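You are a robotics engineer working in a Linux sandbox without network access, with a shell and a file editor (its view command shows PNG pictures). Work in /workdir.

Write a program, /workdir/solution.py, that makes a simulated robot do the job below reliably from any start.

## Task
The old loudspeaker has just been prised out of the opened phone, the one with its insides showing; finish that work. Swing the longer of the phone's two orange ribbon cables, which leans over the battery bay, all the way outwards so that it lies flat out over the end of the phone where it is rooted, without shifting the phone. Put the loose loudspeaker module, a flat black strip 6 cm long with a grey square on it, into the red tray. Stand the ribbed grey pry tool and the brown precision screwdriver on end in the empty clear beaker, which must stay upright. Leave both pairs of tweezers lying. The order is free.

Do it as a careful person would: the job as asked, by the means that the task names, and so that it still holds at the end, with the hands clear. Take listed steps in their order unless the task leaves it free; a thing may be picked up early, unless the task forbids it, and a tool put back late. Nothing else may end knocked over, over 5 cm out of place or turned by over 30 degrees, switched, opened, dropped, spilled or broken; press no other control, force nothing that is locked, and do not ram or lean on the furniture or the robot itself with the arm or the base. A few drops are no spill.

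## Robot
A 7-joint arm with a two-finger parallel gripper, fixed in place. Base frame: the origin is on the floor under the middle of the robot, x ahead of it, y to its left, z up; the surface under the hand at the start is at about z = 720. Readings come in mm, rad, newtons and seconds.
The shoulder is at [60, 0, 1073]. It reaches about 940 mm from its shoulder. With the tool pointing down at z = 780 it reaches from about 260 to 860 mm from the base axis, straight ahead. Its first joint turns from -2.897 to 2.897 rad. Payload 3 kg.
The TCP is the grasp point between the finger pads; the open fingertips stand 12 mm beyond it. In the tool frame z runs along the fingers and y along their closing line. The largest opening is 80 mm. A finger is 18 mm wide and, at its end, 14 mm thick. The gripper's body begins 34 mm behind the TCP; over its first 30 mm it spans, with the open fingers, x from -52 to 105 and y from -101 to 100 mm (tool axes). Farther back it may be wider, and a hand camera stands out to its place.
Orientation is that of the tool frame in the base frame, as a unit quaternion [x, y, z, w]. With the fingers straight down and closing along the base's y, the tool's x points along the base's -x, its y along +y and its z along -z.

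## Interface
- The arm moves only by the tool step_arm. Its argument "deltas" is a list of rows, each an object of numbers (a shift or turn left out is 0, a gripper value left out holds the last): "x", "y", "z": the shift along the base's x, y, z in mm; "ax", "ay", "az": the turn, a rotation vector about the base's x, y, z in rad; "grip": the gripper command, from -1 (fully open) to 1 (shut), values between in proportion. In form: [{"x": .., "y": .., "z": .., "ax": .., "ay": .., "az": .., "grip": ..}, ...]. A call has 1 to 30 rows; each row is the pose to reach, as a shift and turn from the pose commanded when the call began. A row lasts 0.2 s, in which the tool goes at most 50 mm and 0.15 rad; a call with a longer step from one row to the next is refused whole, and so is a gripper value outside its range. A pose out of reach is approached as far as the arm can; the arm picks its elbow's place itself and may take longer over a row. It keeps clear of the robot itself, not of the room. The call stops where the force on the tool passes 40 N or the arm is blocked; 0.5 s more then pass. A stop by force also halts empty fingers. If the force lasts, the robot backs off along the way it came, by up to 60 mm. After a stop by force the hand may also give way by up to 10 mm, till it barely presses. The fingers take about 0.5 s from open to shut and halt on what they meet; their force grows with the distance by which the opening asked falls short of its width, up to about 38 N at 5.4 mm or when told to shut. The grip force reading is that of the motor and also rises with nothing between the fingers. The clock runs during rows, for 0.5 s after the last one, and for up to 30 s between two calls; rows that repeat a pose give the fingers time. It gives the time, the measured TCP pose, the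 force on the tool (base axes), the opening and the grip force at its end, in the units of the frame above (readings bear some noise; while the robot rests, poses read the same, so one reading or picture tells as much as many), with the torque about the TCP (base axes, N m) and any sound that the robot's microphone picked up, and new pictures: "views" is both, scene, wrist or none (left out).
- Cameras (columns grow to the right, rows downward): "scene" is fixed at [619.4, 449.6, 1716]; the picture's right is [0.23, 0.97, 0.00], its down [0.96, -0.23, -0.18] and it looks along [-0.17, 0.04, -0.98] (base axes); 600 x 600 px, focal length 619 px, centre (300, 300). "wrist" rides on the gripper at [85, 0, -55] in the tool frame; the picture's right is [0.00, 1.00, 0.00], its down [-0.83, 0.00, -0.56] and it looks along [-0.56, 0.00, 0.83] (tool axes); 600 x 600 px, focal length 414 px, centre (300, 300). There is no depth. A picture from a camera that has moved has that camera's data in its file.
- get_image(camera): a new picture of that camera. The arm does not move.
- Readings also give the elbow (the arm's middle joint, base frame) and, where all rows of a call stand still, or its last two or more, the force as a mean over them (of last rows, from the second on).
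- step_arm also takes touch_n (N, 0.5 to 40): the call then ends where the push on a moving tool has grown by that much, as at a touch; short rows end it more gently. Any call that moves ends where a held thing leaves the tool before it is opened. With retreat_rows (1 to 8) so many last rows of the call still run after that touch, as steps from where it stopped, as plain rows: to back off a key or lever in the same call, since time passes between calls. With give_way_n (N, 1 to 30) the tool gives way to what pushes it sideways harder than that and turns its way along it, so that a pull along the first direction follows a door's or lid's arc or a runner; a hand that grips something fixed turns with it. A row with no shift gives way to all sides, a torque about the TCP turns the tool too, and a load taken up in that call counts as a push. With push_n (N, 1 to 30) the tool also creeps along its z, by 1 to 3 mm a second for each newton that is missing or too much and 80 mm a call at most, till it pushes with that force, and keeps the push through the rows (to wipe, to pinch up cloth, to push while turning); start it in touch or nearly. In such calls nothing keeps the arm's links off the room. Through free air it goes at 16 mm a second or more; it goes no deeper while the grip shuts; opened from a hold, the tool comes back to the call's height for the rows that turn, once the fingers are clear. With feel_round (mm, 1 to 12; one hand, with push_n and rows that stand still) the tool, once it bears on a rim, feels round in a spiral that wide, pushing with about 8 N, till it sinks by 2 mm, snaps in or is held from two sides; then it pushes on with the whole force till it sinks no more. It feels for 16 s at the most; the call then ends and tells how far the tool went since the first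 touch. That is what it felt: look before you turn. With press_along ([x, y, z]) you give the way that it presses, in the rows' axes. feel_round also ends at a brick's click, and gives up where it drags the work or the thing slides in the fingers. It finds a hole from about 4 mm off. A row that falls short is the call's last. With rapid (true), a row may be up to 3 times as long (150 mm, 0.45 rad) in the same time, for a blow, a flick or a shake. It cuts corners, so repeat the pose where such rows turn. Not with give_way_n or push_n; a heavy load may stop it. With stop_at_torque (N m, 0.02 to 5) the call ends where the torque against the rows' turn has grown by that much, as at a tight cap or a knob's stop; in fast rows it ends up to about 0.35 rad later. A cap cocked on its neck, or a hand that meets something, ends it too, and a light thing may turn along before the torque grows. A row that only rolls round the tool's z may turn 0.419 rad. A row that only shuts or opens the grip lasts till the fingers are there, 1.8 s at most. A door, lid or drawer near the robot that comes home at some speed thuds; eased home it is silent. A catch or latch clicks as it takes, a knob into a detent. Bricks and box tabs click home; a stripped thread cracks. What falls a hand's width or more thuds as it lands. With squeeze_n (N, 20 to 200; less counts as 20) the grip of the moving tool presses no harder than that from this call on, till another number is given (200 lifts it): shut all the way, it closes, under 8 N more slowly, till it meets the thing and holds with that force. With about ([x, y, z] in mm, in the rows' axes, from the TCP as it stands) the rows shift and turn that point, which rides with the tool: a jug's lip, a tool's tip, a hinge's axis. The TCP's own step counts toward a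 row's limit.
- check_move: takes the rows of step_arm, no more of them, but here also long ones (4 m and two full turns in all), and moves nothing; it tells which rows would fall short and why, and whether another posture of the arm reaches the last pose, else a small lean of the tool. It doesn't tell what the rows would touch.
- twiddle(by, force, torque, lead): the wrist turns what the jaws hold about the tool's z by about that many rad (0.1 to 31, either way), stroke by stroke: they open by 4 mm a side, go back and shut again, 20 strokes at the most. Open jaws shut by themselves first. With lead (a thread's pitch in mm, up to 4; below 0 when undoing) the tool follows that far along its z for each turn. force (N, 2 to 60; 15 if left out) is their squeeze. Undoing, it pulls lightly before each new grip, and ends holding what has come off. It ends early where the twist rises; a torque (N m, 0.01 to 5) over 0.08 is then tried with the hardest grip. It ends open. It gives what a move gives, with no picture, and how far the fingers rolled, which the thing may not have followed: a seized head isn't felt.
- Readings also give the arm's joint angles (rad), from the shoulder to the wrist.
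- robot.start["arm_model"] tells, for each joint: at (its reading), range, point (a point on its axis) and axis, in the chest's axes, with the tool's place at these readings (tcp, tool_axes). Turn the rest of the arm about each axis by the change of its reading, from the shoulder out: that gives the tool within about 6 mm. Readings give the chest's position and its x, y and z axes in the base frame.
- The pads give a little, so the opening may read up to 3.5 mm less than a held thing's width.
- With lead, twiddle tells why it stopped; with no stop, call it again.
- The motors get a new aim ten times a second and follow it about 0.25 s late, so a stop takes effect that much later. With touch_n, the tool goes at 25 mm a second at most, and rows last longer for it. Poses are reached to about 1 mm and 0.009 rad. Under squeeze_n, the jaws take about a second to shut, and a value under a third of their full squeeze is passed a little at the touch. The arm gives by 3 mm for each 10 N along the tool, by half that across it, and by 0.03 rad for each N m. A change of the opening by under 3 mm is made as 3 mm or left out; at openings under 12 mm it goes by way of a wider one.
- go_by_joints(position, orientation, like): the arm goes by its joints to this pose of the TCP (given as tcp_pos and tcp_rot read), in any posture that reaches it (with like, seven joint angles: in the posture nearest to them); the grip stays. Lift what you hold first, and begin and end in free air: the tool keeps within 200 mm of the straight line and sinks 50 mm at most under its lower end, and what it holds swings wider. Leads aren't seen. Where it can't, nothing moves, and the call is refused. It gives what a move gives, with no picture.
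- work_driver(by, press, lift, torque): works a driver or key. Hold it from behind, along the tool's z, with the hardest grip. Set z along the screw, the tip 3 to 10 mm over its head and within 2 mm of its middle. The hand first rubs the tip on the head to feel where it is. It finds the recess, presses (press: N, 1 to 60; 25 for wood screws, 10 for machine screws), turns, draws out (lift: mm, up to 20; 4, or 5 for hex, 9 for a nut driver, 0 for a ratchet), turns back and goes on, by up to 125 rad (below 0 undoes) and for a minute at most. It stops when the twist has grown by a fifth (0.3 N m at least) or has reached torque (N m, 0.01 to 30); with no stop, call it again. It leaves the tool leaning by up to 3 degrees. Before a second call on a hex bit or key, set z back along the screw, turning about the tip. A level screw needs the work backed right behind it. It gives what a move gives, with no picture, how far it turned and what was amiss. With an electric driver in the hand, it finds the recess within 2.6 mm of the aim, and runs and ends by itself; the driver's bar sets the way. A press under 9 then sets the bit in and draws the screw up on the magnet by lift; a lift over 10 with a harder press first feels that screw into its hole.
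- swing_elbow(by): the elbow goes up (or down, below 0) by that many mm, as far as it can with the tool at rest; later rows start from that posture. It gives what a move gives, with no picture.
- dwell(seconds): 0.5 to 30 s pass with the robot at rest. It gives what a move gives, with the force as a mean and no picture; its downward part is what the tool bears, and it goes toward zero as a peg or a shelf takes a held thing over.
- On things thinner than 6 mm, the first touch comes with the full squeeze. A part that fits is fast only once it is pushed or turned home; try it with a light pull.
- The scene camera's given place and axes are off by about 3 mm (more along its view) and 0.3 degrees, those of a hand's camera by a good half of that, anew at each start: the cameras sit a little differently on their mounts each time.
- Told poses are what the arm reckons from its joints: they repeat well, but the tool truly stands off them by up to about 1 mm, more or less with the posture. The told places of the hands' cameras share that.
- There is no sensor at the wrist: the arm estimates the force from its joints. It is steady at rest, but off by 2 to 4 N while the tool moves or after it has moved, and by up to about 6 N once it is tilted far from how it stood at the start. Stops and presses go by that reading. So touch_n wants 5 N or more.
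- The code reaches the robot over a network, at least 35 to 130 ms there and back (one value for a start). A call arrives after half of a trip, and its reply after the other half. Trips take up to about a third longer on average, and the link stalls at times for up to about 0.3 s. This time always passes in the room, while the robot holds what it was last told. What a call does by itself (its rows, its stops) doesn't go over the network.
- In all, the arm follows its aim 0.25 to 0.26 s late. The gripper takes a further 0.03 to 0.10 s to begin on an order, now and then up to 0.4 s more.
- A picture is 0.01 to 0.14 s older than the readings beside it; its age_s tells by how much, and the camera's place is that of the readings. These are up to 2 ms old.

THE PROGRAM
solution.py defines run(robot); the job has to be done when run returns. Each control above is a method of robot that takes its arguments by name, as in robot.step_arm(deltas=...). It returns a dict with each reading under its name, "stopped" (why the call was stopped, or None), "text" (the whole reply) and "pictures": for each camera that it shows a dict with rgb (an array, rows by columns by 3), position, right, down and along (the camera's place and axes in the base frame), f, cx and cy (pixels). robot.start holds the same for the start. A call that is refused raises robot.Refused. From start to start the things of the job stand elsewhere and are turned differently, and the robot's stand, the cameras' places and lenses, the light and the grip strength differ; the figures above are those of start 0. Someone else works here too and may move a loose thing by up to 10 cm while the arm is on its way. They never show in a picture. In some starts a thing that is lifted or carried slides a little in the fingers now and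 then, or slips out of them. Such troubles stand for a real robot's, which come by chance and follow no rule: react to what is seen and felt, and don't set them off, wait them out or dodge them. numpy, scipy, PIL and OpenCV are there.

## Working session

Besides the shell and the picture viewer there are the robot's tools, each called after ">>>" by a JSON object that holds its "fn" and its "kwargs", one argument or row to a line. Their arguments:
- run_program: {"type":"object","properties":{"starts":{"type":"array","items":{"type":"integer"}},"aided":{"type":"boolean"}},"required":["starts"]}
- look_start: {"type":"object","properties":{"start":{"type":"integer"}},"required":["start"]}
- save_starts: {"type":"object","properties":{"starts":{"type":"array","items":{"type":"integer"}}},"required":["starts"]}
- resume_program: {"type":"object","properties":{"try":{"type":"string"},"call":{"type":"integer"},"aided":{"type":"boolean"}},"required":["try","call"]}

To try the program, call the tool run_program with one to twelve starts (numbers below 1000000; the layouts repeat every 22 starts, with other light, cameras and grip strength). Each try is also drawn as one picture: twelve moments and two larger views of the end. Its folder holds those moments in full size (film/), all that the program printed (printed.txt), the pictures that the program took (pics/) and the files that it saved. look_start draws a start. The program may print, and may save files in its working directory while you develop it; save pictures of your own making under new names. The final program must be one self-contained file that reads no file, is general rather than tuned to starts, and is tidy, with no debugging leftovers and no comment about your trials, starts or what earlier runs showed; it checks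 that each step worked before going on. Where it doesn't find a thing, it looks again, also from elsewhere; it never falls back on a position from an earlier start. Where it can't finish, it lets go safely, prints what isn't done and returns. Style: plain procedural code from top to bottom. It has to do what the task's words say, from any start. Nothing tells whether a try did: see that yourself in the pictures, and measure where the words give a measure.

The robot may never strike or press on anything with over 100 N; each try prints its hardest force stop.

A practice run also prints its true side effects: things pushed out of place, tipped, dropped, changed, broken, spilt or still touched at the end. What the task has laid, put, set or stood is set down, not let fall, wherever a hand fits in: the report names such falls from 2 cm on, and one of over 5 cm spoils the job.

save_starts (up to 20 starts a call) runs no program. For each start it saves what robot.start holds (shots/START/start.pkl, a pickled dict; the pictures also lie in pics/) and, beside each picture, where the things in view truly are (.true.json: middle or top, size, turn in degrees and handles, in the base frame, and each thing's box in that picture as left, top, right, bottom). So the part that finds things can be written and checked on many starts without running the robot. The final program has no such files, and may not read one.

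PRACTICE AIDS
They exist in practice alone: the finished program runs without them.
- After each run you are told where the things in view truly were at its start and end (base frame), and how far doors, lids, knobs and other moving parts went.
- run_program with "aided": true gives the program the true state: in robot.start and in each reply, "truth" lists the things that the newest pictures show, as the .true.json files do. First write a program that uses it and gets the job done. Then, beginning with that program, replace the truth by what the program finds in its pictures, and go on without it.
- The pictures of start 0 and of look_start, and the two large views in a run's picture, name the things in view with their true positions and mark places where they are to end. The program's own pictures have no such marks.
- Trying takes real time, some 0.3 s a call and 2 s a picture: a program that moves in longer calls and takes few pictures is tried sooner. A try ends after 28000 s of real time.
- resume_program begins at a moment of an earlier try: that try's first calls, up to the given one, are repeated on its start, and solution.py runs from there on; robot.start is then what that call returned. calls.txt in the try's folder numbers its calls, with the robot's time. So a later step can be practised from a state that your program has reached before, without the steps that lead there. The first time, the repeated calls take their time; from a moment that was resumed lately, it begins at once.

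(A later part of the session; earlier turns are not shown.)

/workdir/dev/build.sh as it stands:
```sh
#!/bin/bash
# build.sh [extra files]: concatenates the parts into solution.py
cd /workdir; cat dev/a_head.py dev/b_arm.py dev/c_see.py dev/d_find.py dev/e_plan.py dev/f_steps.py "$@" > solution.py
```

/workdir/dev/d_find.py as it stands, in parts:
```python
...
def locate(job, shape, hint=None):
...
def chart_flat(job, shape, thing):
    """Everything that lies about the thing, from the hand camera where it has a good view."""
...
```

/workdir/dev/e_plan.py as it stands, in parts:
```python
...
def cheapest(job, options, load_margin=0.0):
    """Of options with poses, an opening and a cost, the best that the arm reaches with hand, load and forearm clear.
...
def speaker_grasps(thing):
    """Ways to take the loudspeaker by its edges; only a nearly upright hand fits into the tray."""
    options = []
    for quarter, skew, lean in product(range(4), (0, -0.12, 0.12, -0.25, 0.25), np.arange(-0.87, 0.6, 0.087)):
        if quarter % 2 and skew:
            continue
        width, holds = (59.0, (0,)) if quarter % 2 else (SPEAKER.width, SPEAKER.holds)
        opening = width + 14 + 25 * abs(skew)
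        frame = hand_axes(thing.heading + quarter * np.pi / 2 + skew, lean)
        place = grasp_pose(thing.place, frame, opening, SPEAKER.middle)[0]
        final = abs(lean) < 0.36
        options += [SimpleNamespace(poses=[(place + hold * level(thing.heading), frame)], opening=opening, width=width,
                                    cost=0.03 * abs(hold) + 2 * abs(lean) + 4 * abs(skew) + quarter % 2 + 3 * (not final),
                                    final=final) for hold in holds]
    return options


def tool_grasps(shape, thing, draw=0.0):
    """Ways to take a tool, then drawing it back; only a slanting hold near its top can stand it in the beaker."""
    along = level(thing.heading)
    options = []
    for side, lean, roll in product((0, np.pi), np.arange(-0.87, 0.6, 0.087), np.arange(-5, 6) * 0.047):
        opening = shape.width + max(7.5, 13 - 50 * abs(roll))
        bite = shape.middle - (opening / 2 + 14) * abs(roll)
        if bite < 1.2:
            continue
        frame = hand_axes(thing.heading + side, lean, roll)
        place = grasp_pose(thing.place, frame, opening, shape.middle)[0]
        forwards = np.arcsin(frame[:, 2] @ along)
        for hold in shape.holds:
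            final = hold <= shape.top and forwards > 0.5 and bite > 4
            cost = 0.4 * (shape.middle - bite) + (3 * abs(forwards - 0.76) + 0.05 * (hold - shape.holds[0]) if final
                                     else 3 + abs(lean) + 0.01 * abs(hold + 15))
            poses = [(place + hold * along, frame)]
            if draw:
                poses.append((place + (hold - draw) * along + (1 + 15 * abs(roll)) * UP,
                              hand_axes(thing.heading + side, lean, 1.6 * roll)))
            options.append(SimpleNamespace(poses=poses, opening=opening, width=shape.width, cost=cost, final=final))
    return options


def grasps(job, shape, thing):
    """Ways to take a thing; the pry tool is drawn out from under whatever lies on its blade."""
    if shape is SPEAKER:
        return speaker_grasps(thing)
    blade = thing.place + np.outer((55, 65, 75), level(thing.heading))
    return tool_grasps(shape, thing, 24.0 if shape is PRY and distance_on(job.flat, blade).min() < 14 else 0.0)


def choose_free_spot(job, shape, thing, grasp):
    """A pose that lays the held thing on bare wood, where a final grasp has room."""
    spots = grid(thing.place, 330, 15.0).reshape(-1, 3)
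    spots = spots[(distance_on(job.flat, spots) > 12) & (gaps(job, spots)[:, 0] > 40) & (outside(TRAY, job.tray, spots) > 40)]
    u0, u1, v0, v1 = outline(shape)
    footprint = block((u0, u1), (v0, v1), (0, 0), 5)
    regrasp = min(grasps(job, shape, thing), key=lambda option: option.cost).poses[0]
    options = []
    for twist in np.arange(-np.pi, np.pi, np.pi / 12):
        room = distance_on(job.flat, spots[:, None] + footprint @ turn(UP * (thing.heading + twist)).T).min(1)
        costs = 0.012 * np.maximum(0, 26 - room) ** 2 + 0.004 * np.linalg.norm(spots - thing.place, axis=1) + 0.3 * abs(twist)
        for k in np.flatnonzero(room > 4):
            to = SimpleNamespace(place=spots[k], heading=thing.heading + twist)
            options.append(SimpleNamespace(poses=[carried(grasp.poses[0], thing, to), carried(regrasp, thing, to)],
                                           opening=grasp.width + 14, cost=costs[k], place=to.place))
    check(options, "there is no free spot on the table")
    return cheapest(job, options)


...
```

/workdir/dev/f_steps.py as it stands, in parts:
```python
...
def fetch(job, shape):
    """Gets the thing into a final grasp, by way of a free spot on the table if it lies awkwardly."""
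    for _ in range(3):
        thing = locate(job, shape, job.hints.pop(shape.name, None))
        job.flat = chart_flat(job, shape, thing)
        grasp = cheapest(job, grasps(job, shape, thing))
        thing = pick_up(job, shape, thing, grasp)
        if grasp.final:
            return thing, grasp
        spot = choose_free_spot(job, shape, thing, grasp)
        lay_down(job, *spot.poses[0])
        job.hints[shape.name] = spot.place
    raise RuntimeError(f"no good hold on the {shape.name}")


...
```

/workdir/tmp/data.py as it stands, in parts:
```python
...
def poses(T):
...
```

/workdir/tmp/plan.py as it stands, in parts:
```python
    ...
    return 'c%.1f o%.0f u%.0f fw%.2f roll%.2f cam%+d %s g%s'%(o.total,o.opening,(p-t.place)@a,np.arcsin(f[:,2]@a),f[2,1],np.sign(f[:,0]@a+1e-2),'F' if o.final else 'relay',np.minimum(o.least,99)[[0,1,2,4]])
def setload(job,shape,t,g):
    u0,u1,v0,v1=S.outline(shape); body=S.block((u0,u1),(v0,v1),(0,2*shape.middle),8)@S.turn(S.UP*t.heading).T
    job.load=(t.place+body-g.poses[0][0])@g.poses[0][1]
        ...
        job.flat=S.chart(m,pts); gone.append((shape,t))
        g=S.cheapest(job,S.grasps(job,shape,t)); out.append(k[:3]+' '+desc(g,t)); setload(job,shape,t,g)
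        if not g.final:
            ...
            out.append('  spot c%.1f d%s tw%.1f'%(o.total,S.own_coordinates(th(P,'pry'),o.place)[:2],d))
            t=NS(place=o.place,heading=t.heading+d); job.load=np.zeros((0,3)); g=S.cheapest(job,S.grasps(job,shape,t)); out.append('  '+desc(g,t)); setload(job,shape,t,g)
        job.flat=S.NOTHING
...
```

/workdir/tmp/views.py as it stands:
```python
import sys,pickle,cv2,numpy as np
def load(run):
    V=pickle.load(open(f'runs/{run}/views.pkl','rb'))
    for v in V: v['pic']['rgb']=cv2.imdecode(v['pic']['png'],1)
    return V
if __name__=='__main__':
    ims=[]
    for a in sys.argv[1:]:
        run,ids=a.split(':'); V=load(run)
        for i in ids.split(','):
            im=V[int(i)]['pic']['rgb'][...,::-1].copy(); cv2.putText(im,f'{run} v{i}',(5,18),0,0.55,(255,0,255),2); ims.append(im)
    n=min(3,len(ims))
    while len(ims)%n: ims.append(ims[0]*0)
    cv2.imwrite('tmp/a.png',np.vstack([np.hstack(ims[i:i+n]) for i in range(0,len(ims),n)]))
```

View /workdir/tmp/a.png

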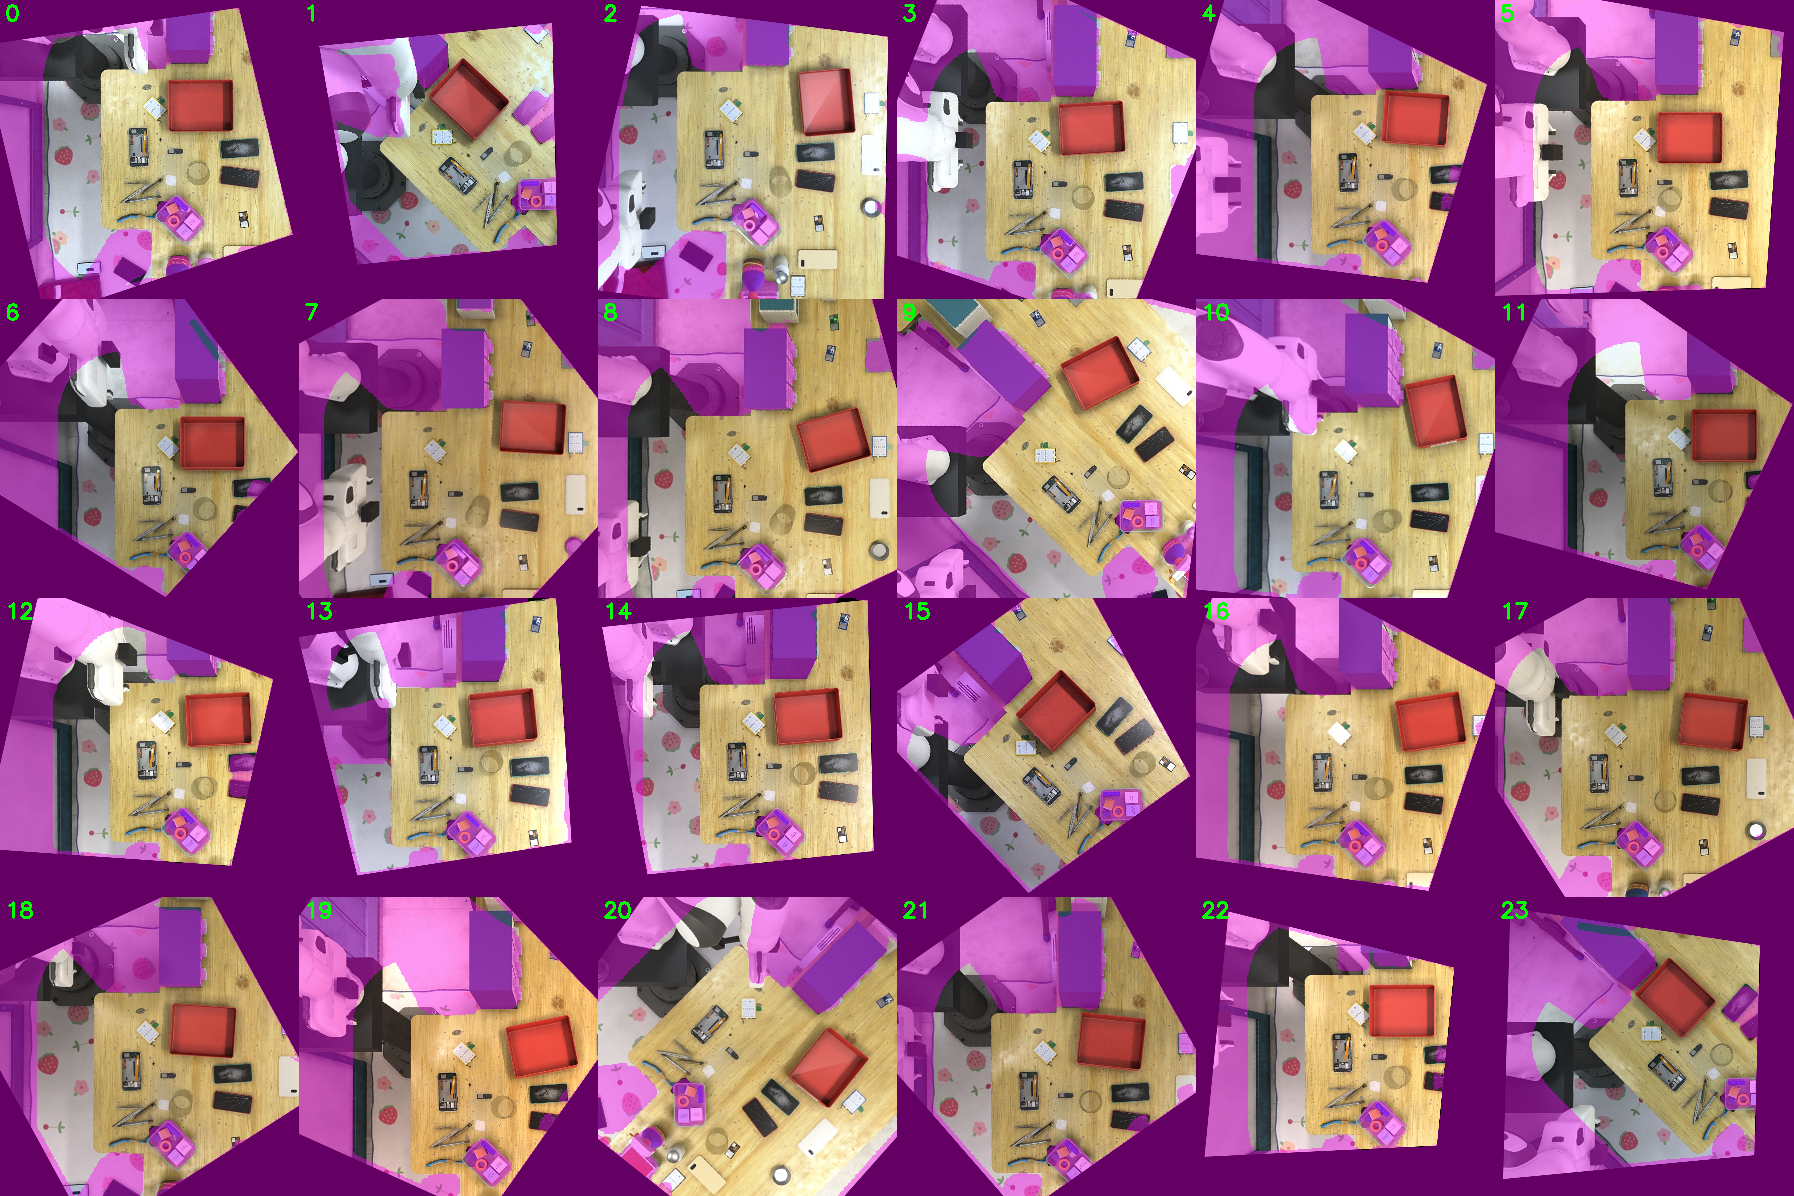

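```bash
cd /workdir && python3 - <<'EOF'
p='dev/f_steps.py'; s=open(p).read()
s=s.replace('''    for _ in range(3):
        thing = locate(job, shape, job.hints.pop(shape.name, None))
        job.flat = chart_flat(job, shape, thing)
        grasp = cheapest(job, grasps(job, shape, thing))
''','''    for detour in (3.0, 7.0, 9.0):
        thing = locate(job, shape, job.hints.pop(shape.name, None))
        job.flat = chart_flat(job, shape, thing)
        options = grasps(job, shape, thing)
        for option in options:
            option.cost += 0 if option.final else detour
        grasp = cheapest(job, options)
''')
open(p,'w').write(s)
p='dev/e_plan.py'; s=open(p).read()
s=s.replace(" + quarter % 2 + 3 * (not final),\n                                    final=final)"," + quarter % 2,\n                                    final=abs(lean) < 0.36)").replace("        final = abs(lean) < 0.36\n","")
s=s.replace("else 3 + abs(lean) + 0.01","else abs(lean) + 0.01")
s=s.replace("regrasp = min(grasps(job, shape, thing), key=lambda option: option.cost).poses[0]","regrasp = min(grasps(job, shape, thing), key=lambda option: (not option.final, option.cost)).poses[0]")
open(p,'w').write(s)
p='tmp/plan.py'; s=open(p).read()
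s=s.replace("def setload","def G(job,shape,t,d):\n    o=S.grasps(job,shape,t)\n    for x in o: x.cost+=0 if x.final else d\n    return S.cheapest(job,o)\ndef setload")
s=s.replace("g=S.cheapest(job,S.grasps(job,shape,t)); out.append(k","g=G(job,shape,t,3); out.append(k").replace("g=S.cheapest(job,S.grasps(job,shape,t)); out.append('  '","g=G(job,shape,t,7); out.append('  '")
open(p,'w').write(s)
EOF
cat > tmp/pl.sh <<'EOF'
cd /workdir; python3 tmp/plan.py "$1[0::2]" > tmp/o1 2>&1 & python3 tmp/plan.py "$1[1::2]" > tmp/o2 2>&1; wait; sort -n tmp/o1 tmp/o2 | sed -E 's/ g\[[^]]*\]//g; s/ (o|u|roll|cam|tw|tilt)[-+0-9.]+//g; s/ +/ /g; s/ \|//g' | cut -c1-300
EOF
dev/build.sh; bash tmp/pl.sh "[1,3,5,6,12,14,18,21,27,36]"
```

```text
1 cable c0.6 [0.7, 0.0, 0.0, -1.0] spe c1.7 fw0.17 F tray c0.4 g7 dri c5.6 fw0.17 relay spot c1.3 d[ 73. 154.] c0.1 fw0.78 F in c6.3 drop11 g7 pry c4.5 fw-0.26 relay spot c0.9 d[ 67. 118.] c0.1 fw0.78 F in c1.0 drop0 g8 15s
3 cable c2.0 [0.6, -0.2, 0.0, 0.0] spe c0.8 fw-0.00 F tray c0.2 g9 dri c7.2 fw-0.00 relay spot c1.0 d[ 62. 206.] c0.1 fw0.78 F in c6.3 drop11 g7 pry c4.3 fw-0.00 relay spot c1.4 d[ 51. 251.] c0.1 fw0.78 F in c1.0 drop0 g8 13s
5 cable c2.1 [0.7, -0.4, 0.0, -1.0] spe c12.3 fw0.70 relay spot c0.9 d[-21. 321.] c0.0 fw-0.00 F tray c0.1 g11 dri c5.4 fw0.00 relay spot c0.9 d[105. 31.] c0.1 fw0.78 F in c6.3 drop11 g7 pry c4.4 fw-0.09 relay spot c1.3 d[ 54. 236.] c0.1 fw0.78 F in c1.0 drop0 g8 15s
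6 cable c1.3 [0.7, -0.2, 0.0, -1.0] spe c1.0 fw-0.00 F tray c0.1 g11 dri c5.4 fw-0.00 relay spot c0.8 d[81. 88.] c0.1 fw0.78 F in c6.3 drop11 g7 pry c3.9 fw-0.00 relay spot c1.0 d[ 87. 120.] c0.1 fw0.78 F in c1.0 drop0 g8 12s
12 cable c0.1 [0.7, 0.0, 0.0, 0.0] spe c0.2 fw-0.00 F tray c0.1 g8 dri c5.4 fw-0.00 relay spot c0.8 d[81. 88.] c0.1 fw0.78 F in c6.3 drop11 g7 pry c3.5 fw-0.09 relay spot c0.8 d[80. 73.] c0.5 fw0.78 F in c4.0 drop8 g8 12s
14 cable c0.0 [0.7, 0.0, 0.0, 0.0] spe c0.7 fw-0.00 F tray c0.1 g9 dri c7.2 fw-0.00 relay spot c1.2 d[ 34. 293.] c0.1 fw0.78 F in c6.3 drop11 g7 pry c3.7 fw-0.35 relay spot c1.4 d[ 49. 266.] c0.5 fw0.78 F in c4.0 drop8 g8 12s
18 cable c2.0 [0.6, -0.2, 0.0, 0.0] spe c0.7 fw-0.00 F tray c0.2 g9 dri c5.4 fw-0.00 relay spot c0.8 d[81. 88.] c0.1 fw0.78 F in c6.4 drop11 g7 pry c4.4 fw-0.09 relay spot c0.8 d[99. 46.] c0.1 fw0.78 F in c1.0 drop0 g8 13s
21 cable c2.8 [0.6, -0.4, 0.0, 0.0] spe c0.7 fw0.35 F tray c0.3 g9 dri c7.2 fw-0.00 relay spot c0.9 d[ 71. 147.] c0.1 fw0.78 F in c6.3 drop11 g7 pry c4.7 fw-0.26 relay spot c1.1 d[ 65. 162.] c0.1 fw0.78 F in c1.0 drop0 g8 15s
27 cable c2.5 [0.7, 0.0, 0.8, 1.3] spe c12.3 fw0.52 relay spot c1.3 d[75. 93.] c0.0 fw0.00 F tray c0.1 g11 dri c7.2 fw0.00 relay spot c5.0 d[92. 14.] c0.4 fw0.78 F in c6.3 drop11 g7 pry c4.4 fw0.00 relay spot c10.1 d[-31. 101.] c4.1 fw0.78 F in c1.0 drop0 g8 22s
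36 cable c0.1 [0.7, 0.0, 0.0, 0.0] spe c0.7 fw-0.00 F tray c0.1 g9 dri c5.4 fw-0.00 relay spot c1.2 d[49. 98.] c0.1 fw0.78 F in c6.3 drop11 g7 pry c3.5 fw-0.09 relay spot c1.3 d[ 51. 251.] c0.1 fw0.78 F in c1.0 drop0 g8 12s
```

```bash
cd /workdir && dev/build.sh dev/y_debug.py
cat > tmp/sum.sh <<'EOF'
#!/bin/bash
# sum.sh RUN : troubles and key numbers per start
cd /workdir/runs
for d in $(ls -d $1_start* | sort -V); do
  echo "== $d t=$(tail -1 $d/log.txt | awk '{print $1}') $(grep -c go_by $d/log.txt)gj low[$(grep ' lower' $d/log.txt | awk '{printf "%s ", $3}')] stand[$(grep ' standing' $d/log.txt | sed -E 's/.*standing (.).* v[0-9]+ ([0-9.]+).*/\1\2/' | tr '\n' ' ')] cab[$(grep '  cable' $d/log.txt | awk '{printf "%s/%s ", $3,$5}')] $(grep -h -E 'All done|Not done' $d/printed.txt)"
  grep -E "  ! |STOP|Error" $d/log.txt | cut -c1-150
done
EOF
chmod +x tmp/sum.sh; python3 -c "import ast;ast.parse(open('/workdir/solution.py').read())"
```

```text
(no output)
```

>>> {"fn": "run_program", "kwargs": {
  "starts": [3,4,5,6,7,8],
  "aided": true
}}

```text
start 3: the program ran to its end; ended at 716 s after 255 calls; force stops 0; side effects: none; picture: runs/010_start3/film.png
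truly, at the start (base frame, mm): wide orange flat cable middle [421.0, 500.0, 734.0], turned to 158.0 degrees (shut 0.0, open 180.0); old loudspeaker module middle [537.0, 550.0, 722.0], turned -90.0 degrees; red job tray middle [657.0, 339.0, 745.0], turned -94.0 degrees; ribbed pry tool middle [401.0, 735.0, 724.0], turned 171.0 degrees; clear water beaker middle [624.0, 589.0, 778.0], turned 18.0 degrees; precision screwdriver middle [439.0, 694.0, 726.0], turned -37.0 degrees; wide cable plug middle [424.0, 553.0, 764.0], turned to -11.0 degrees (shut -25.0, open 1.0); wide cable middle middle [423.0, 528.0, 747.0], turned to -7.1 degrees (shut -25.0, open 1.0); short brown flat cable middle [371.0, 506.0, 723.0], turned to -0.0 degrees (shut 0.0, open 100.0); old phone battery middle [458.0, 384.0, 722.0], turned -136.0 degrees; opened phone middle [396.0, 533.0, 724.0], turned -92.0 degrees; old phone battery lead middle [480.0, 435.0, 723.0], turned to -0.1 degrees (shut -10.0, open 170.0)
truly, at the end (base frame, mm): wide orange flat cable middle [426.0, 466.0, 727.0], turned to -0.0 degrees (shut 0.0, open 180.0); old loudspeaker module middle [658.0, 363.0, 726.0], turned 176.0 degrees; red job tray middle [657.0, 339.0, 745.0], turned -94.0 degrees; ribbed pry tool middle [663.0, 551.0, 801.0], turned -55.0 degrees; clear water beaker middle [661.0, 528.0, 778.0], turned 14.0 degrees; precision screwdriver middle [653.0, 541.0, 777.0], turned 118.0 degrees; swivel cap middle [647.0, 553.0, 834.0], turned to 6.0 degrees (shut 0.0, open 360.0); teal phone middle [785.0, 540.0, 724.0], turned -94.0 degrees; red phone middle [785.0, 650.0, 724.0], turned -82.0 degrees; front camera module middle [480.0, 506.0, 722.0], turned -57.0 degrees; small steel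 bracket middle [492.0, 570.0, 720.0], turned -90.0 degrees; white pry card middle [519.0, 663.0, 720.0], turned -90.0 degrees; old phone battery pull tab middle [487.0, 356.0, 722.0], turned to -9.0 degrees (shut -9.0, open 180.0); old phone battery middle [458.0, 384.0, 722.0], turned -136.0 degrees; blue flux box middle [561.0, 744.0, 750.0], turned -46.0 degrees; opened phone middle [396.0, 533.0, 724.0], turned -92.0 degrees
truly, parts that move: wide orange flat cable turns from 0 (shut) to 180 (open) degrees: 158 at the start, -0 to 158 on the way, -0 at the end; wide cable plug turns from -25 (shut) to 1 (open) degrees: -11 at the start, -25 to 1 on the way, 1 at the end; wide cable middle turns from -25 (shut) to 1 (open) degrees: -7.1 at the start, -25 to -3.7 on the way, -3.7 at the end; short brown flat cable turns from 0 (shut) to 100 (open) degrees: -0 at the start, -0 to -0 on the way, -0 at the end; old phone battery lead turns from -10 (shut) to 170 (open) degrees: -0.1 at the start, -0.1 to -0.1 on the way, -0.1 at the end; ports drawer slides from 0 (shut) to 105 (open) mm: 0 at the start, 0 to 0 on the way, 0 at the end; old phone battery pull tab turns from -9 (shut) to 180 (open) degrees: -9 at the start, -9 to -9 on the way, -9 at the end; cameras drawer slides from 0 (shut) to 105 (open) mm: 0 at the start, 0 to 0 on the way, 0 at the end
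check_cable: the opened phone does not show
check_cable: the opened phone does not show
check_cable: the opened phone does not show
check_cable: the opened phone does not show
check_cable: the opened phone does not show
check_cable: the opened phone does not show
check_cable: the opened phone does not show
check_cable: the opened phone does not show
check_cable: the opened phone does not show
Not done: lay the ribbon cable out flat

start 4: the program ran to its end; ended at 351 s after 146 calls; force stops 0; side effects: none; picture: runs/010_start4/film.png
truly, at the start (base frame, mm): wide orange flat cable middle [421.0, 400.0, 734.0], turned to 158.0 degrees (shut 0.0, open 180.0); old loudspeaker module middle [537.0, 450.0, 722.0], turned -90.0 degrees; red job tray middle [661.0, 235.0, 745.0], turned 94.0 degrees; ribbed pry tool middle [401.0, 635.0, 724.0], turned 171.0 degrees; clear water beaker middle [627.0, 497.0, 778.0], turned -66.0 degrees; precision screwdriver middle [439.0, 594.0, 726.0], turned -37.0 degrees; wide cable plug middle [424.0, 453.0, 764.0], turned to -11.0 degrees (shut -25.0, open 1.0); wide cable middle middle [423.0, 428.0, 747.0], turned to -7.1 degrees (shut -25.0, open 1.0); short brown flat cable middle [371.0, 406.0, 723.0], turned to -0.0 degrees (shut 0.0, open 100.0); opened phone middle [396.0, 433.0, 724.0], turned -92.0 degrees; fine tweezer leaf middle [385.0, 568.0, 724.0], turned to 8.2 degrees (shut 0.0, open 8.0); fine tweezers middle [393.0, 575.0, 724.0], turned 1.0 degrees; perforated tweezer leaf middle [391.0, 607.0, 726.0], turned to 1.7 degrees (shut 0.0, open 2.0); perforated tweezers middle [383.0, 612.0, 723.0], turned 147.0 degrees; swivel cap middle [485.0, 558.0, 728.0], turned to 0.0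 degrees (shut 0.0, open 360.0); front camera module middle [480.0, 406.0, 722.0], turned -57.0 degrees
truly, at the end (base frame, mm): wide orange flat cable middle [426.0, 366.0, 727.0], turned to 1.5 degrees (shut 0.0, open 180.0); old loudspeaker module middle [661.0, 236.0, 726.0], turned -176.0 degrees; red job tray middle [661.0, 235.0, 745.0], turned 94.0 degrees; ribbed pry tool middle [604.0, 500.0, 801.0], turned -45.0 degrees; clear water beaker middle [627.0, 497.0, 778.0], turned -66.0 degrees; precision screwdriver middle [621.0, 504.0, 776.0], turned 141.0 degrees; swivel cap middle [606.0, 516.0, 831.0], turned to -8.5 degrees (shut 0.0, open 360.0); small steel bracket middle [492.0, 470.0, 720.0], turned -90.0 degrees; white pry card middle [519.0, 563.0, 720.0], turned -90.0 degrees; blue flux box middle [561.0, 644.0, 750.0], turned -46.0 degrees; solder paste box middle [529.0, 663.0, 738.0], turned -115.0 degrees; sim eject pin middle [467.0, 606.0, 720.0], turned -90.0 degrees; wipes box middle [602.0, 705.0, 761.0], turned -47.0 degrees; old phone battery lead middle [480.0, 335.0, 723.0], turned to -0.1 degrees (shut -10.0, open 170.0); clear parts tub middle [560.0, 698.0, 750.0], turned -46.0 degrees; opened phone middle [396.0, 434.0, 724.0], turned -92.0 degrees
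truly, parts that move: wide orange flat cable turns from 0 (shut) to 180 (open) degrees: 158 at the start, 1.5 to 158 on the way, 1.5 at the end; wide cable plug turns from -25 (shut) to 1 (open) degrees: -11 at the start, -25 to 1 on the way, 1 at the end; wide cable middle turns from -25 (shut) to 1 (open) degrees: -7.1 at the start, -25 to -6.1 on the way, -6.1 at the end; short brown flat cable turns from 0 (shut) to 100 (open) degrees: -0 at the start, -0 to -0 on the way, -0 at the end; fine tweezer leaf turns from 0 (shut) to 8 (open) degrees: 8.2 at the start, 8.2 to 8.2 on the way, 8.2 at the end; perforated tweezer leaf turns from 0 (shut) to 2 (open) degrees: 1.7 at the start, 1.7 to 1.7 on the way, 1.7 at the end; swivel cap turns from 0 (shut) to 360 (open) degrees: 0 at the start, -12.7 to 0 on the way, -8.5 at the end; old phone battery pull tab turns from -9 (shut) to 180 (open) degrees: -9 at the start, -9 to -9 on the way, -9 at the end
All done.

start 5: the program ran to its end; ended at 825 s after 319 calls; force stops 0; side effects: none; picture: runs/010_start5/film.png
truly, at the start (base frame, mm): wide orange flat cable middle [371.0, 450.0, 734.0], turned to 158.0 degrees (shut 0.0, open 180.0); old loudspeaker module middle [487.0, 500.0, 722.0], turned -90.0 degrees; red job tray middle [585.0, 330.0, 745.0], turned -90.0 degrees; ribbed pry tool middle [351.0, 685.0, 724.0], turned 171.0 degrees; clear water beaker middle [516.0, 551.0, 778.0], turned -178.0 degrees; precision screwdriver middle [388.0, 644.0, 726.0], turned -37.0 degrees; wide cable plug middle [374.0, 504.0, 764.0], turned to -11.0 degrees (shut -25.0, open 1.0); wide cable middle middle [373.0, 478.0, 747.0], turned to -7.1 degrees (shut -25.0, open 1.0);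 short brown flat cable middle [321.0, 456.0, 723.0], turned to -0.0 degrees (shut 0.0, open 100.0); opened phone middle [346.0, 483.0, 724.0], turned -92.0 degrees; old phone battery middle [408.0, 334.0, 722.0], turned -136.0 degrees; old phone battery lead middle [430.0, 385.0, 723.0], turned to -0.1 degrees (shut -10.0, open 170.0)
truly, at the end (base frame, mm): wide orange flat cable middle [376.0, 416.0, 727.0], turned to -0.0 degrees (shut 0.0, open 180.0); old loudspeaker module middle [584.0, 328.0, 726.0], turned -150.0 degrees; red job tray middle [585.0, 330.0, 745.0], turned -90.0 degrees; ribbed pry tool middle [510.0, 556.0, 794.0], turned -66.0 degrees; clear water beaker middle [516.0, 551.0, 778.0], turned -178.0 degrees; precision screwdriver middle [519.0, 564.0, 777.0], turned 78.0 degrees; swivel cap middle [522.0, 579.0, 833.0], turned to -75.6 degrees (shut 0.0, open 360.0); small steel bracket middle [442.0, 520.0, 720.0], turned -90.0 degrees; white pry card middle [469.0, 613.0, 720.0], turned -90.0 degrees; front camera module middle [430.0, 456.0, 722.0], turned -57.0 degrees; blue flux box middle [511.0, 694.0, 750.0], turned -46.0 degrees; old phone battery lead middle [430.0, 385.0, 723.0], turned to -0.1 degrees (shut -10.0, open 170.0); solder paste box middle [478.0, 714.0, 738.0], turned -115.0 degrees; teal phone middle [735.0, 490.0, 724.0], turned -94.0 degrees; wipes box middle [552.0, 755.0, 761.0], turned -47.0 degrees; red phone middle [735.0, 600.0, 724.0], turned -82.0 degrees
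truly, parts that move: wide orange flat cable turns from 0 (shut) to 180 (open) degrees: 158 at the start, -0 to 158 on the way, -0 at the end; wide cable plug turns from -25 (shut) to 1 (open) degrees: -11 at the start, -25 to -3.7 on the way, -3.7 at the end; wide cable middle turns from -25 (shut) to 1 (open) degrees: -7.1 at the start, -25 to -1.1 on the way, -1.2 at the end; short brown flat cable turns from 0 (shut) to 100 (open) degrees: -0 at the start, -0 to -0 on the way, -0 at the end; old phone battery lead turns from -10 (shut) to 170 (open) degrees: -0.1 at the start, -0.1 to -0.1 on the way, -0.1 at the end; old phone battery pull tab turns from -9 (shut) to 180 (open) degrees: -9 at the start, -9 to -9 on the way, -9 at the end; ports drawer slides from 0 (shut) to 105 (open) mm: 0 at the start, 0 to 0 on the way, 0 at the end; brackets drawer slides from 0 (shut) to 105 (open) mm: 0 at the start, 0 to 0 on the way, 0 at the end
check_cable: the opened phone does not show
check_cable: the opened phone does not show
stand_tool: it slipped out of the fingers
check_tool: the screwdriver does not stand in the beaker
stand_tool: the fingers met something above the table
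check_tool: the screwdriver does not stand in the beaker
stand_tool: the pry tool is not where it was
check_tool: the pry tool does not stand in the beaker
check_cable: the opened phone does not show
check_cable: the opened phone does not show
check_cable: the opened phone does not show
check_cable: the opened phone does not show
check_cable: the opened phone does not show
Not done: lay the ribbon cable out flat

start 6: the program ran to its end; ended at 350 s after 146 calls; force stops 0; side effects: none; picture: runs/010_start6/film.png
truly, at the start (base frame, mm): wide orange flat cable middle [471.0, 450.0, 734.0], turned to 158.0 degrees (shut 0.0, open 180.0); old loudspeaker module middle [587.0, 500.0, 722.0], turned -90.0 degrees; red job tray middle [685.0, 330.0, 745.0], turned -90.0 degrees; ribbed pry tool middle [451.0, 685.0, 724.0], turned 171.0 degrees; clear water beaker middle [665.0, 582.0, 778.0], turned -103.0 degrees; precision screwdriver middle [488.0, 644.0, 726.0], turned -37.0 degrees; ports drawer middle [649.0, 117.0, 839.0], slid to 0.0 (shut 0.0, open 105.0); old phone battery middle [508.0, 334.0, 722.0], turned -136.0 degrees; old phone battery pull tab middle [536.0, 306.0, 722.0], turned to -9.0 degrees (shut -9.0, open 180.0); old phone battery lead middle [530.0, 385.0, 723.0], turned to -0.1 degrees (shut -10.0, open 170.0); brackets drawer middle [649.0, 117.0, 788.0], slid to 0.0 (shut 0.0, open 105.0); wide cable plug middle [474.0, 504.0, 764.0], turned to -11.0 degrees (shut -25.0, open 1.0); wide cable middle middle [473.0, 478.0, 747.0], turned to -7.1 degrees (shut -25.0, open 1.0); cameras drawer middle [649.0, 30.0, 839.0], slid to 0.0 (shut 0.0, open 105.0); short brown flat cable middle [421.0, 456.0,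 723.0], turned to -0.0 degrees (shut 0.0, open 100.0); front camera module middle [530.0, 456.0, 722.0], turned -57.0 degrees
truly, at the end (base frame, mm): wide orange flat cable middle [476.0, 416.0, 727.0], turned to 0.2 degrees (shut 0.0, open 180.0); old loudspeaker module middle [691.0, 331.0, 726.0], turned -90.0 degrees; red job tray middle [690.0, 330.0, 745.0], turned -90.0 degrees; ribbed pry tool middle [648.0, 599.0, 801.0], turned -83.0 degrees; clear water beaker middle [665.0, 583.0, 778.0], turned -103.0 degrees; precision screwdriver middle [663.0, 594.0, 776.0], turned 104.0 degrees; swivel cap middle [659.0, 611.0, 832.0], turned to 13.0 degrees (shut 0.0, open 360.0); blue flux box middle [611.0, 694.0, 750.0], turned -46.0 degrees; white pry card middle [569.0, 613.0, 720.0], turned -90.0 degrees; small steel bracket middle [542.0, 520.0, 720.0], turned -90.0 degrees; solder paste box middle [578.0, 714.0, 738.0], turned -115.0 degrees; sim eject pin middle [517.0, 656.0, 720.0], turned -90.0 degrees; wipes box middle [652.0, 755.0, 761.0], turned -47.0 degrees; clear parts tub middle [610.0, 748.0, 750.0], turned -46.0 degrees; navy tin lid middle [549.0, 733.0, 736.0], turned -90.0 degrees; black port tester middle [652.0, 755.0, 736.0], turned -44.0 degrees
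truly, parts that move: wide orange flat cable turns from 0 (shut) to 180 (open) degrees: 158 at the start, 0.2 to 158 on the way, 0.2 at the end; ports drawer slides from 0 (shut) to 105 (open) mm: 0 at the start, 0 to 0 on the way, 0 at the end; old phone battery pull tab turns from -9 (shut) to 180 (open) degrees: -9 at the start, -9 to -9 on the way, -9 at the end; old phone battery lead turns from -10 (shut) to 170 (open) degrees: -0.1 at the start, -0.1 to -0.1 on the way, -0.1 at the end; brackets drawer slides from 0 (shut) to 105 (open) mm: 0 at the start, 0 to 0 on the way, 0 at the end; wide cable plug turns from -25 (shut) to 1 (open) degrees: -11 at the start, -25 to -6.8 on the way, -6.8 at the end; wide cable middle turns from -25 (shut) to 1 (open) degrees: -7.1 at the start, -25 to -0.1 on the way, -0.1 at the end; cameras drawer slides from 0 (shut) to 105 (open) mm: 0 at the start, 0 to 0 on the way, 0 at the end
All done.

start 7: the program ran to its end; ended at 491 s after 192 calls; force stops 0; side effects: none; picture: runs/010_start7/film.png
truly, at the start (base frame, mm): wide orange flat cable middle [371.0, 400.0, 734.0], turned to 158.0 degrees (shut 0.0, open 180.0); old loudspeaker module middle [487.0, 450.0, 722.0], turned -90.0 degrees; red job tray middle [782.0, 188.0, 745.0], turned 93.0 degrees; ribbed pry tool middle [351.0, 635.0, 724.0], turned 171.0 degrees; clear water beaker middle [585.0, 491.0, 778.0], turned 61.0 degrees; precision screwdriver middle [388.0, 594.0, 726.0], turned -37.0 degrees; wide cable plug middle [374.0, 454.0, 764.0], turned to -11.0 degrees (shut -25.0, open 1.0); wide cable middle middle [373.0, 428.0, 747.0], turned to -7.1 degrees (shut -25.0, open 1.0); old phone battery middle [408.0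, 284.0, 722.0], turned -136.0 degrees; old phone battery lead middle [430.0, 335.0, 723.0], turned to -0.1 degrees (shut -10.0, open 170.0); short brown flat cable middle [321.0, 406.0, 723.0], turned to -0.0 degrees (shut 0.0, open 100.0); old phone battery pull tab middle [436.0, 256.0, 722.0], turned to -9.0 degrees (shut -9.0, open 180.0); front camera module middle [430.0, 406.0, 722.0], turned -57.0 degrees; opened phone middle [346.0, 433.0, 724.0], turned -92.0 degrees; ports drawer middle [549.0, 67.0, 839.0], slid to 0.0 (shut 0.0, open 105.0); small steel bracket middle [442.0, 470.0, 720.0], turned -90.0 degrees
truly, at the end (base frame, mm): old loudspeaker module middle [780.0, 188.0, 726.0], turned -177.0 degrees; red job tray middle [783.0, 188.0, 745.0], turned 93.0 degrees; ribbed pry tool middle [608.0, 407.0, 794.0], turned 173.0 degrees; clear water beaker middle [601.0, 407.0, 778.0], turned 60.0 degrees; precision screwdriver middle [608.0, 401.0, 776.0], turned -42.0 degrees; swivel cap middle [622.0, 388.0, 831.0], turned to -7.2 degrees (shut 0.0, open 360.0); front camera module middle [430.0, 406.0, 722.0], turned -57.0 degrees; old phone battery lead middle [430.0, 335.0, 723.0], turned to -0.1 degrees (shut -10.0, open 170.0); small steel bracket middle [442.0, 470.0, 720.0], turned -90.0 degrees; teal phone middle [735.0, 440.0, 724.0], turned -94.0 degrees; wide cable middle middle [384.0, 336.0, 726.0], turned to -4.8 degrees (shut -25.0, open 1.0); old phone battery pull tab middle [436.0, 256.0, 722.0], turned to -9.0 degrees (shut -9.0, open 180.0); wide cable plug middle [393.0, 306.0, 725.0], turned to 1.0 degrees (shut -25.0, open 1.0); old phone battery middle [408.0, 284.0, 722.0], turned -136.0 degrees; white pry card middle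 [469.0, 563.0, 720.0], turned -90.0 degrees; opened phone middle [346.0, 434.0, 724.0], turned -92.0 degrees
truly, parts that move: wide orange flat cable turns from 0 (shut) to 180 (open) degrees: 158 at the start, 0.6 to 158 on the way, 0.6 at the end; wide cable plug turns from -25 (shut) to 1 (open) degrees: -11 at the start, -25 to 1 on the way, 1 at the end; wide cable middle turns from -25 (shut) to 1 (open) degrees: -7.1 at the start, -25 to -4.8 on the way, -4.8 at the end; old phone battery lead turns from -10 (shut) to 170 (open) degrees: -0.1 at the start, -0.1 to -0.1 on the way, -0.1 at the end; short brown flat cable turns from 0 (shut) to 100 (open) degrees: -0 at the start, -0 to -0 on the way, -0 at the end; old phone battery pull tab turns from -9 (shut) to 180 (open) degrees: -9 at the start, -9 to -9 on the way, -9 at the end; ports drawer slides from 0 (shut) to 105 (open) mm: 0 at the start, 0 to 0 on the way, 0 at the end; brackets drawer slides from 0 (shut) to 105 (open) mm: 0 at the start, 0 to 0 on the way, 0 at the end
check_cable: the opened phone does not show
check_cable: the opened phone does not show
check_cable: the opened phone does not show
check_cable: the opened phone does not show
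All done.

start 8: the program ran to its end; ended at 466 s after 190 calls; force stops 0; side effects: none; picture: runs/010_start8/film.png
truly, at the start (base frame, mm): wide orange flat cable middle [421.0, 400.0, 734.0], turned to 158.0 degrees (shut 0.0, open 180.0); old loudspeaker module middle [537.0, 450.0, 722.0], turned -90.0 degrees; red job tray middle [823.0, 224.0, 745.0], turned 74.0 degrees; ribbed pry tool middle [401.0, 635.0, 724.0], turned 171.0 degrees; clear water beaker middle [640.0, 510.0, 778.0], turned -90.0 degrees; precision screwdriver middle [438.0, 594.0, 726.0], turned -37.0 degrees; wide cable plug middle [424.0, 454.0, 764.0], turned to -11.0 degrees (shut -25.0, open 1.0); wide cable middle middle [423.0, 428.0, 747.0], turned to -7.1 degrees (shut -25.0, open 1.0); short brown flat cable middle [371.0, 406.0, 723.0], turned to -0.0 degrees (shut 0.0, open 100.0); opened phone middle [396.0, 433.0, 724.0], turned -92.0 degrees; fine tweezer leaf middle [385.0, 568.0, 724.0], turned to 8.2 degrees (shut 0.0, open 8.0); fine tweezers middle [393.0, 575.0, 724.0], turned 1.0 degrees; front camera module middle [480.0, 406.0, 722.0], turned -57.0 degrees; perforated tweezer leaf middle [391.0, 607.0, 726.0], turned to 1.7 degrees (shut 0.0, open 2.0); small steel bracket middle [492.0, 470.0, 720.0], turned -90.0 degrees; perforated tweezers middle [383.0, 612.0, 723.0], turned 147.0 degrees
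truly, at the end (base frame, mm): wide orange flat cable middle [426.0, 366.0, 727.0], turned to -0.0 degrees (shut 0.0, open 180.0); old loudspeaker module middle [817.0, 201.0, 726.0], turned 164.0 degrees; red job tray middle [823.0, 224.0, 745.0], turned 74.0 degrees; ribbed pry tool middle [632.0, 508.0, 793.0], turned -26.0 degrees; clear water beaker middle [640.0, 510.0, 778.0], turned -90.0 degrees; precision screwdriver middle [631.0, 520.0, 776.0], turned 149.0 degrees; swivel cap middle [618.0, 528.0, 833.0], turned to -7.2 degrees (shut 0.0, open 360.0); white pry card middle [519.0, 563.0, 720.0], turned -90.0 degrees; small steel bracket middle [492.0, 470.0, 720.0], turned -90.0 degrees; blue flux box middle [561.0, 644.0, 750.0], turned -46.0 degrees; front camera module middle [480.0, 406.0, 722.0], turned -57.0 degrees; solder paste box middle [528.0, 664.0, 738.0], turned -115.0 degrees; wipes box middle [602.0, 705.0, 761.0], turned -47.0 degrees; teal phone middle [785.0, 440.0, 724.0], turned -94.0 degrees; red phone middle [785.0, 550.0, 724.0], turned -82.0 degrees; sim eject pin middle [467.0, 606.0, 720.0], turned -90.0 degrees
truly, parts that move: wide orange flat cable turns from 0 (shut) to 180 (open) degrees: 158 at the start, -0 to 158 on the way, -0 at the end; wide cable plug turns from -25 (shut) to 1 (open) degrees: -11 at the start, -25 to 1 on the way, 1 at the end; wide cable middle turns from -25 (shut) to 1 (open) degrees: -7.1 at the start, -25 to -3.7 on the way, -3.7 at the end; short brown flat cable turns from 0 (shut) to 100 (open) degrees: -0 at the start, -0 to -0 on the way, -0 at the end; fine tweezer leaf turns from 0 (shut) to 8 (open) degrees: 8.2 at the start, 8.2 to 8.2 on the way, 8.2 at the end; perforated tweezer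 leaf turns from 0 (shut) to 2 (open) degrees: 1.7 at the start, 1.7 to 1.7 on the way, 1.7 at the end; ports drawer slides from 0 (shut) to 105 (open) mm: 0 at the start, 0 to 0 on the way, 0 at the end; old phone battery pull tab turns from -9 (shut) to 180 (open) degrees: -9 at the start, -9 to -9 on the way, -9 at the end
stand_tool: the pry tool is not where it was
check_tool: the pry tool does not stand in the beaker
All done.
```

```bash
cd /workdir && tmp/sum.sh 010 | grep -v "does not show"; grep -h "search opened phone v[0-9]* wrist" runs/010_start{3,5,7}/log.txt | awk '{printf "%s:%s ", $5,$7}'; echo; sed -n '/search loudspeaker/,/check_speaker done/p' runs/010_start6/log.txt | head -14 | cut -c1-160; grep -n -B8 -A12 "slipped" runs/010_start5/log.txt | cut -c1-160
```

```text
== 010_start3 t=714 1gj low[0.1 0.9 0.3 0.1 -0.1 -0.1 0.4 0.1 -0.1 0.9 ] stand[s0.59 p0.74 s0.51 p0.44 ] cab[] Not done: lay the ribbon cable out flat
== 010_start4 t=349 1gj low[0.3 0.8 0.6 0.0 0.3 -0.1 0.3 0.1 0.2 0.3 ] stand[s0.64 p0.46 s0.64 p0.76 ] cab[-2.0/1.5 -1.0/1.5 ] All done.
== 010_start5 t=822 3gj low[0.2 0.3 0.5 2.9 0.6 3.8 1.7 -1.1 0.0 0.0 0.4 1.1 0.1 1.9 ] stand[s0.21 s0.21 s0.30 s0.16 s0.21 s0.29 s0.61 p0.06 p0.34 p0.24 p0.59 s0.54 p0.57 ] cab[-2.5/-0.0 ] Not done: lay the ribbon cable out flat
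  295   STOP stopped in row 5: the held thing left the tool; the commanded pose is now the measured one [408.4 625.1 887. ] 0.0 [1.0, 0.6, 0.5]
  295   ! stand_tool it slipped out of the fingers
  313   ! check_tool the screwdriver does not stand in the beaker
  344   ! stand_tool the fingers met something above the table
  363   ! check_tool the screwdriver does not stand in the beaker
  539   ! confirm the pry tool is not where it was
  539   ! stand_tool the pry tool is not where it was
  561   ! check_tool the pry tool does not stand in the beaker
== 010_start6 t=347 1gj low[0.4 0.9 0.3 -0.2 0.0 0.6 0.2 0.1 0.2 0.3 ] stand[s0.65 p0.64 s0.66 p0.70 ] cab[-2.0/0.2 -1.0/0.2 ] All done.
== 010_start7 t=488 0gj low[-0.2 0.4 -0.3 0.4 0.1 0.4 -0.2 0.0 -0.2 1.7 ] stand[s0.67 p0.76 s0.60 p0.74 ] cab[-2.5/0.6 ] All done.
== 010_start8 t=463 2gj low[0.8 2.7 0.5 0.3 0.1 0.7 0.3 0.3 0.5 -0.2 0.5 0.3 ] stand[s0.62 p0.07 p0.17 p0.18 p0.37 p0.83 s0.66 p0.91 ] cab[-1.5/-0.0 -1.5/-0.0 ] All done.
  296   ! confirm the pry tool is not where it was
  296   ! stand_tool the pry tool is not where it was
  320   ! check_tool the pry tool does not stand in the beaker
v2:0.78 v4:0.24 v6:0.83 v8:0.24 v10:0.83 v12:0.22 v14:0.83 v16:0.23 v37:0.25 v39:0.83 v41:0.23 v43:0.83 v45:0.22 v47:0.83 v49:0.22 v51:0.83 v53:0.22 v2:0.78 v4:0.33 v6:0.82 v8:0.33 v10:0.83 v12:0.78 v52:0.33 v54:0.76 v56:0.32 v58:0.82 v60:0.33 v62:0.83 v64:0.33 v66:0.76 v68:0.32 v2:0.79 v4:0.31 v6:0.76 v8:0.30 v10:0.78 v12:0.32 v14:0.77 v16:0.29 v37:0.79 
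   55   search loudspeaker v5 scene 0.91 0.36 0.36 [591.1 503.7] 1 err [-4.2 -3.6]
   70   search loudspeaker v6 wrist 0.94 [588.3 502. ] -0 err [-1.3 -2. ]
   70   plan 1.0 [11.  17.  99.  92.5  4.5] z [   0    0 -100] roll 0.00 [588.3 502.  732. ] {'opening': 73.0, 'final': 1.0}
   76   confirm loudspeaker v7 0.79 [ 0.1 -1.8] -0.003 err [-1.4 -0.2]
   82   lower 0.4 touch [-0.7, 0.0, 0.7]
   84   grip 0.0 -> 57.8 42.9
   90     truth old loudspeaker module ([696.0, 287.0, 993.0], -83.0, 18, None) [989.0, 998.0]
   90   search red tray v8 wrist 0.97 [687.5 330.1] 180 err [2.5 0.1]
   90   plan 0.0 [99.   8.5 46.1 45.  99. ] z [  -1    1 -100] roll 0.01 [687.7 329.6 735.6] {'opening': 71.0}
   98   lower 0.9 touch [-0.9, 1.2, 0.5]
  100   grip 70.8 -> 70.7 0.1
  102 stow_speaker done cpu 27
  106     truth old loudspeaker module ([691.0, 331.0, 726.0], -90.0, 0, None) [724.0, 727.0]
  106     truth red job tray ([690.0, 330.0, 745.0], -90.0, 0, None) [720.0, 770.0]
70-  259   search screwdriver v20 scene 0.54 0.32 0.32 [388.8 637.6] 146 err [-0.7 -4.6]
71-  276   search screwdriver v21 wrist 0.54 [388.9 637.1] 143 err [-0.1 -5. ]
72-  276   plan 5.3 [ 27.6  89.5   8.9 -23.    4.8] z [ 14  19 -97] roll 0.23 [406.6 622.6 737. ] {'opening': 17.5, 'final': 0.0}
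73-  282   confirm screwdriver v22 0.50 [-0.5 -3.9] -0.020 err [-1.  -0.1]
74-  289   lower 0.6 touch [-0.3, -0.5, 0.1]
75-  291   grip 0.0 -> 8.4 31.8
76-  293   plan 1.0 [99.  99.  64.1 62.5 12. ] z [ 23   3 -97] roll 0.23 [241.9 648.4 737.6] {'opening': 24.0}
77-  295   STOP stopped in row 5: the held thing left the tool; the commanded pose is now the measured one [408.4 625.1 887. ] 0.0 [1.0, 0.6, 0.5]
78:  295   ! stand_tool it slipped out of the fingers
79-  296   grip 22.0 -> 22.1 0.2
80-  298 free_hand done cpu 82
81-  300     truth precision screwdriver ([369.0, 630.0, 729.0], 2.0, 65, None) [720.0, 738.0]
82-  300   search beaker v23 wrist 0.64 [516.5 550. ] 0 err [-0.5  1. ]
83-  300   standing screwdriver v23 0.21 [-10.2  29.9] [-29.9  16. ]
84-  307   standing screwdriver v24 0.21 [-25.1  14.9] [-32.6   8.1]
85-  313   standing screwdriver v25 0.30 [-14.9 -30. ] [ -1.6 -33.2]
86-  313   ! check_tool the screwdriver does not stand in the beaker
87-  318   search red tray v26 scene 0.98 [584.4 330.6] 180 err [-0.6  0.6]
88-  318   search beaker v26 scene 0.88 [514.3 551.9] 0 err [ 1.7 -0.9]
89-  318   search opened phone v26 scene 0.83 [346.9 482.6] 268 
90-  318 survey done cpu 94
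```

```bash
cd /workdir && grep -h standing runs/010_start{3,4,5,8}/log.txt | awk '{printf "%s %s %s %s| ", $3,$4,$5,$6}'; python3 tmp/views.py 010_start3:4 010_start5:4,23 010_start8:$(grep "standing pry" runs/010_start8/log.txt | sed -n 3p | grep -o "v[0-9]*" | tr -d v) 010_start3:$(grep "standing pry" runs/010_start3/log.txt | sed -n 2p | grep -o "v[0-9]*" | tr -d v) 010_start5:27; python3 -c "
import cv2; a=cv2.imread('/workdir/tmp/a.png'); cv2.imwrite('/workdir/tmp/a.png',cv2.resize(a,None,fx=.8,fy=.8,interpolation=cv2.INTER_AREA))"
```

```text
screwdriver v29 0.59 [-5.1| pry tool v36 0.74| screwdriver v55 0.51 [9.9| pry tool v56 0.44| screwdriver v16 0.64 [4.8| pry tool v23 0.46| screwdriver v26 0.64 [-0.2| pry tool v27 0.76| screwdriver v23 0.21 [-10.2| screwdriver v24 0.21 [-25.1| screwdriver v25 0.30 [-14.9| screwdriver v29 0.16 [-10.2| screwdriver v30 0.21 [-30.| screwdriver v31 0.29 [-14.9| screwdriver v38 0.61 [0.| pry tool v44 0.06| pry tool v45 0.34| pry tool v46 0.24| pry tool v51 0.59| screwdriver v70 0.54 [| pry tool v71 0.57| screwdriver v16 0.62 [-0.2| pry tool v22 0.07| pry tool v23 0.17| pry tool v24 0.18| pry tool v32 0.37| pry tool v33 0.83| screwdriver v36 0.66 [-0.2| pry tool v37 0.91| 
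```

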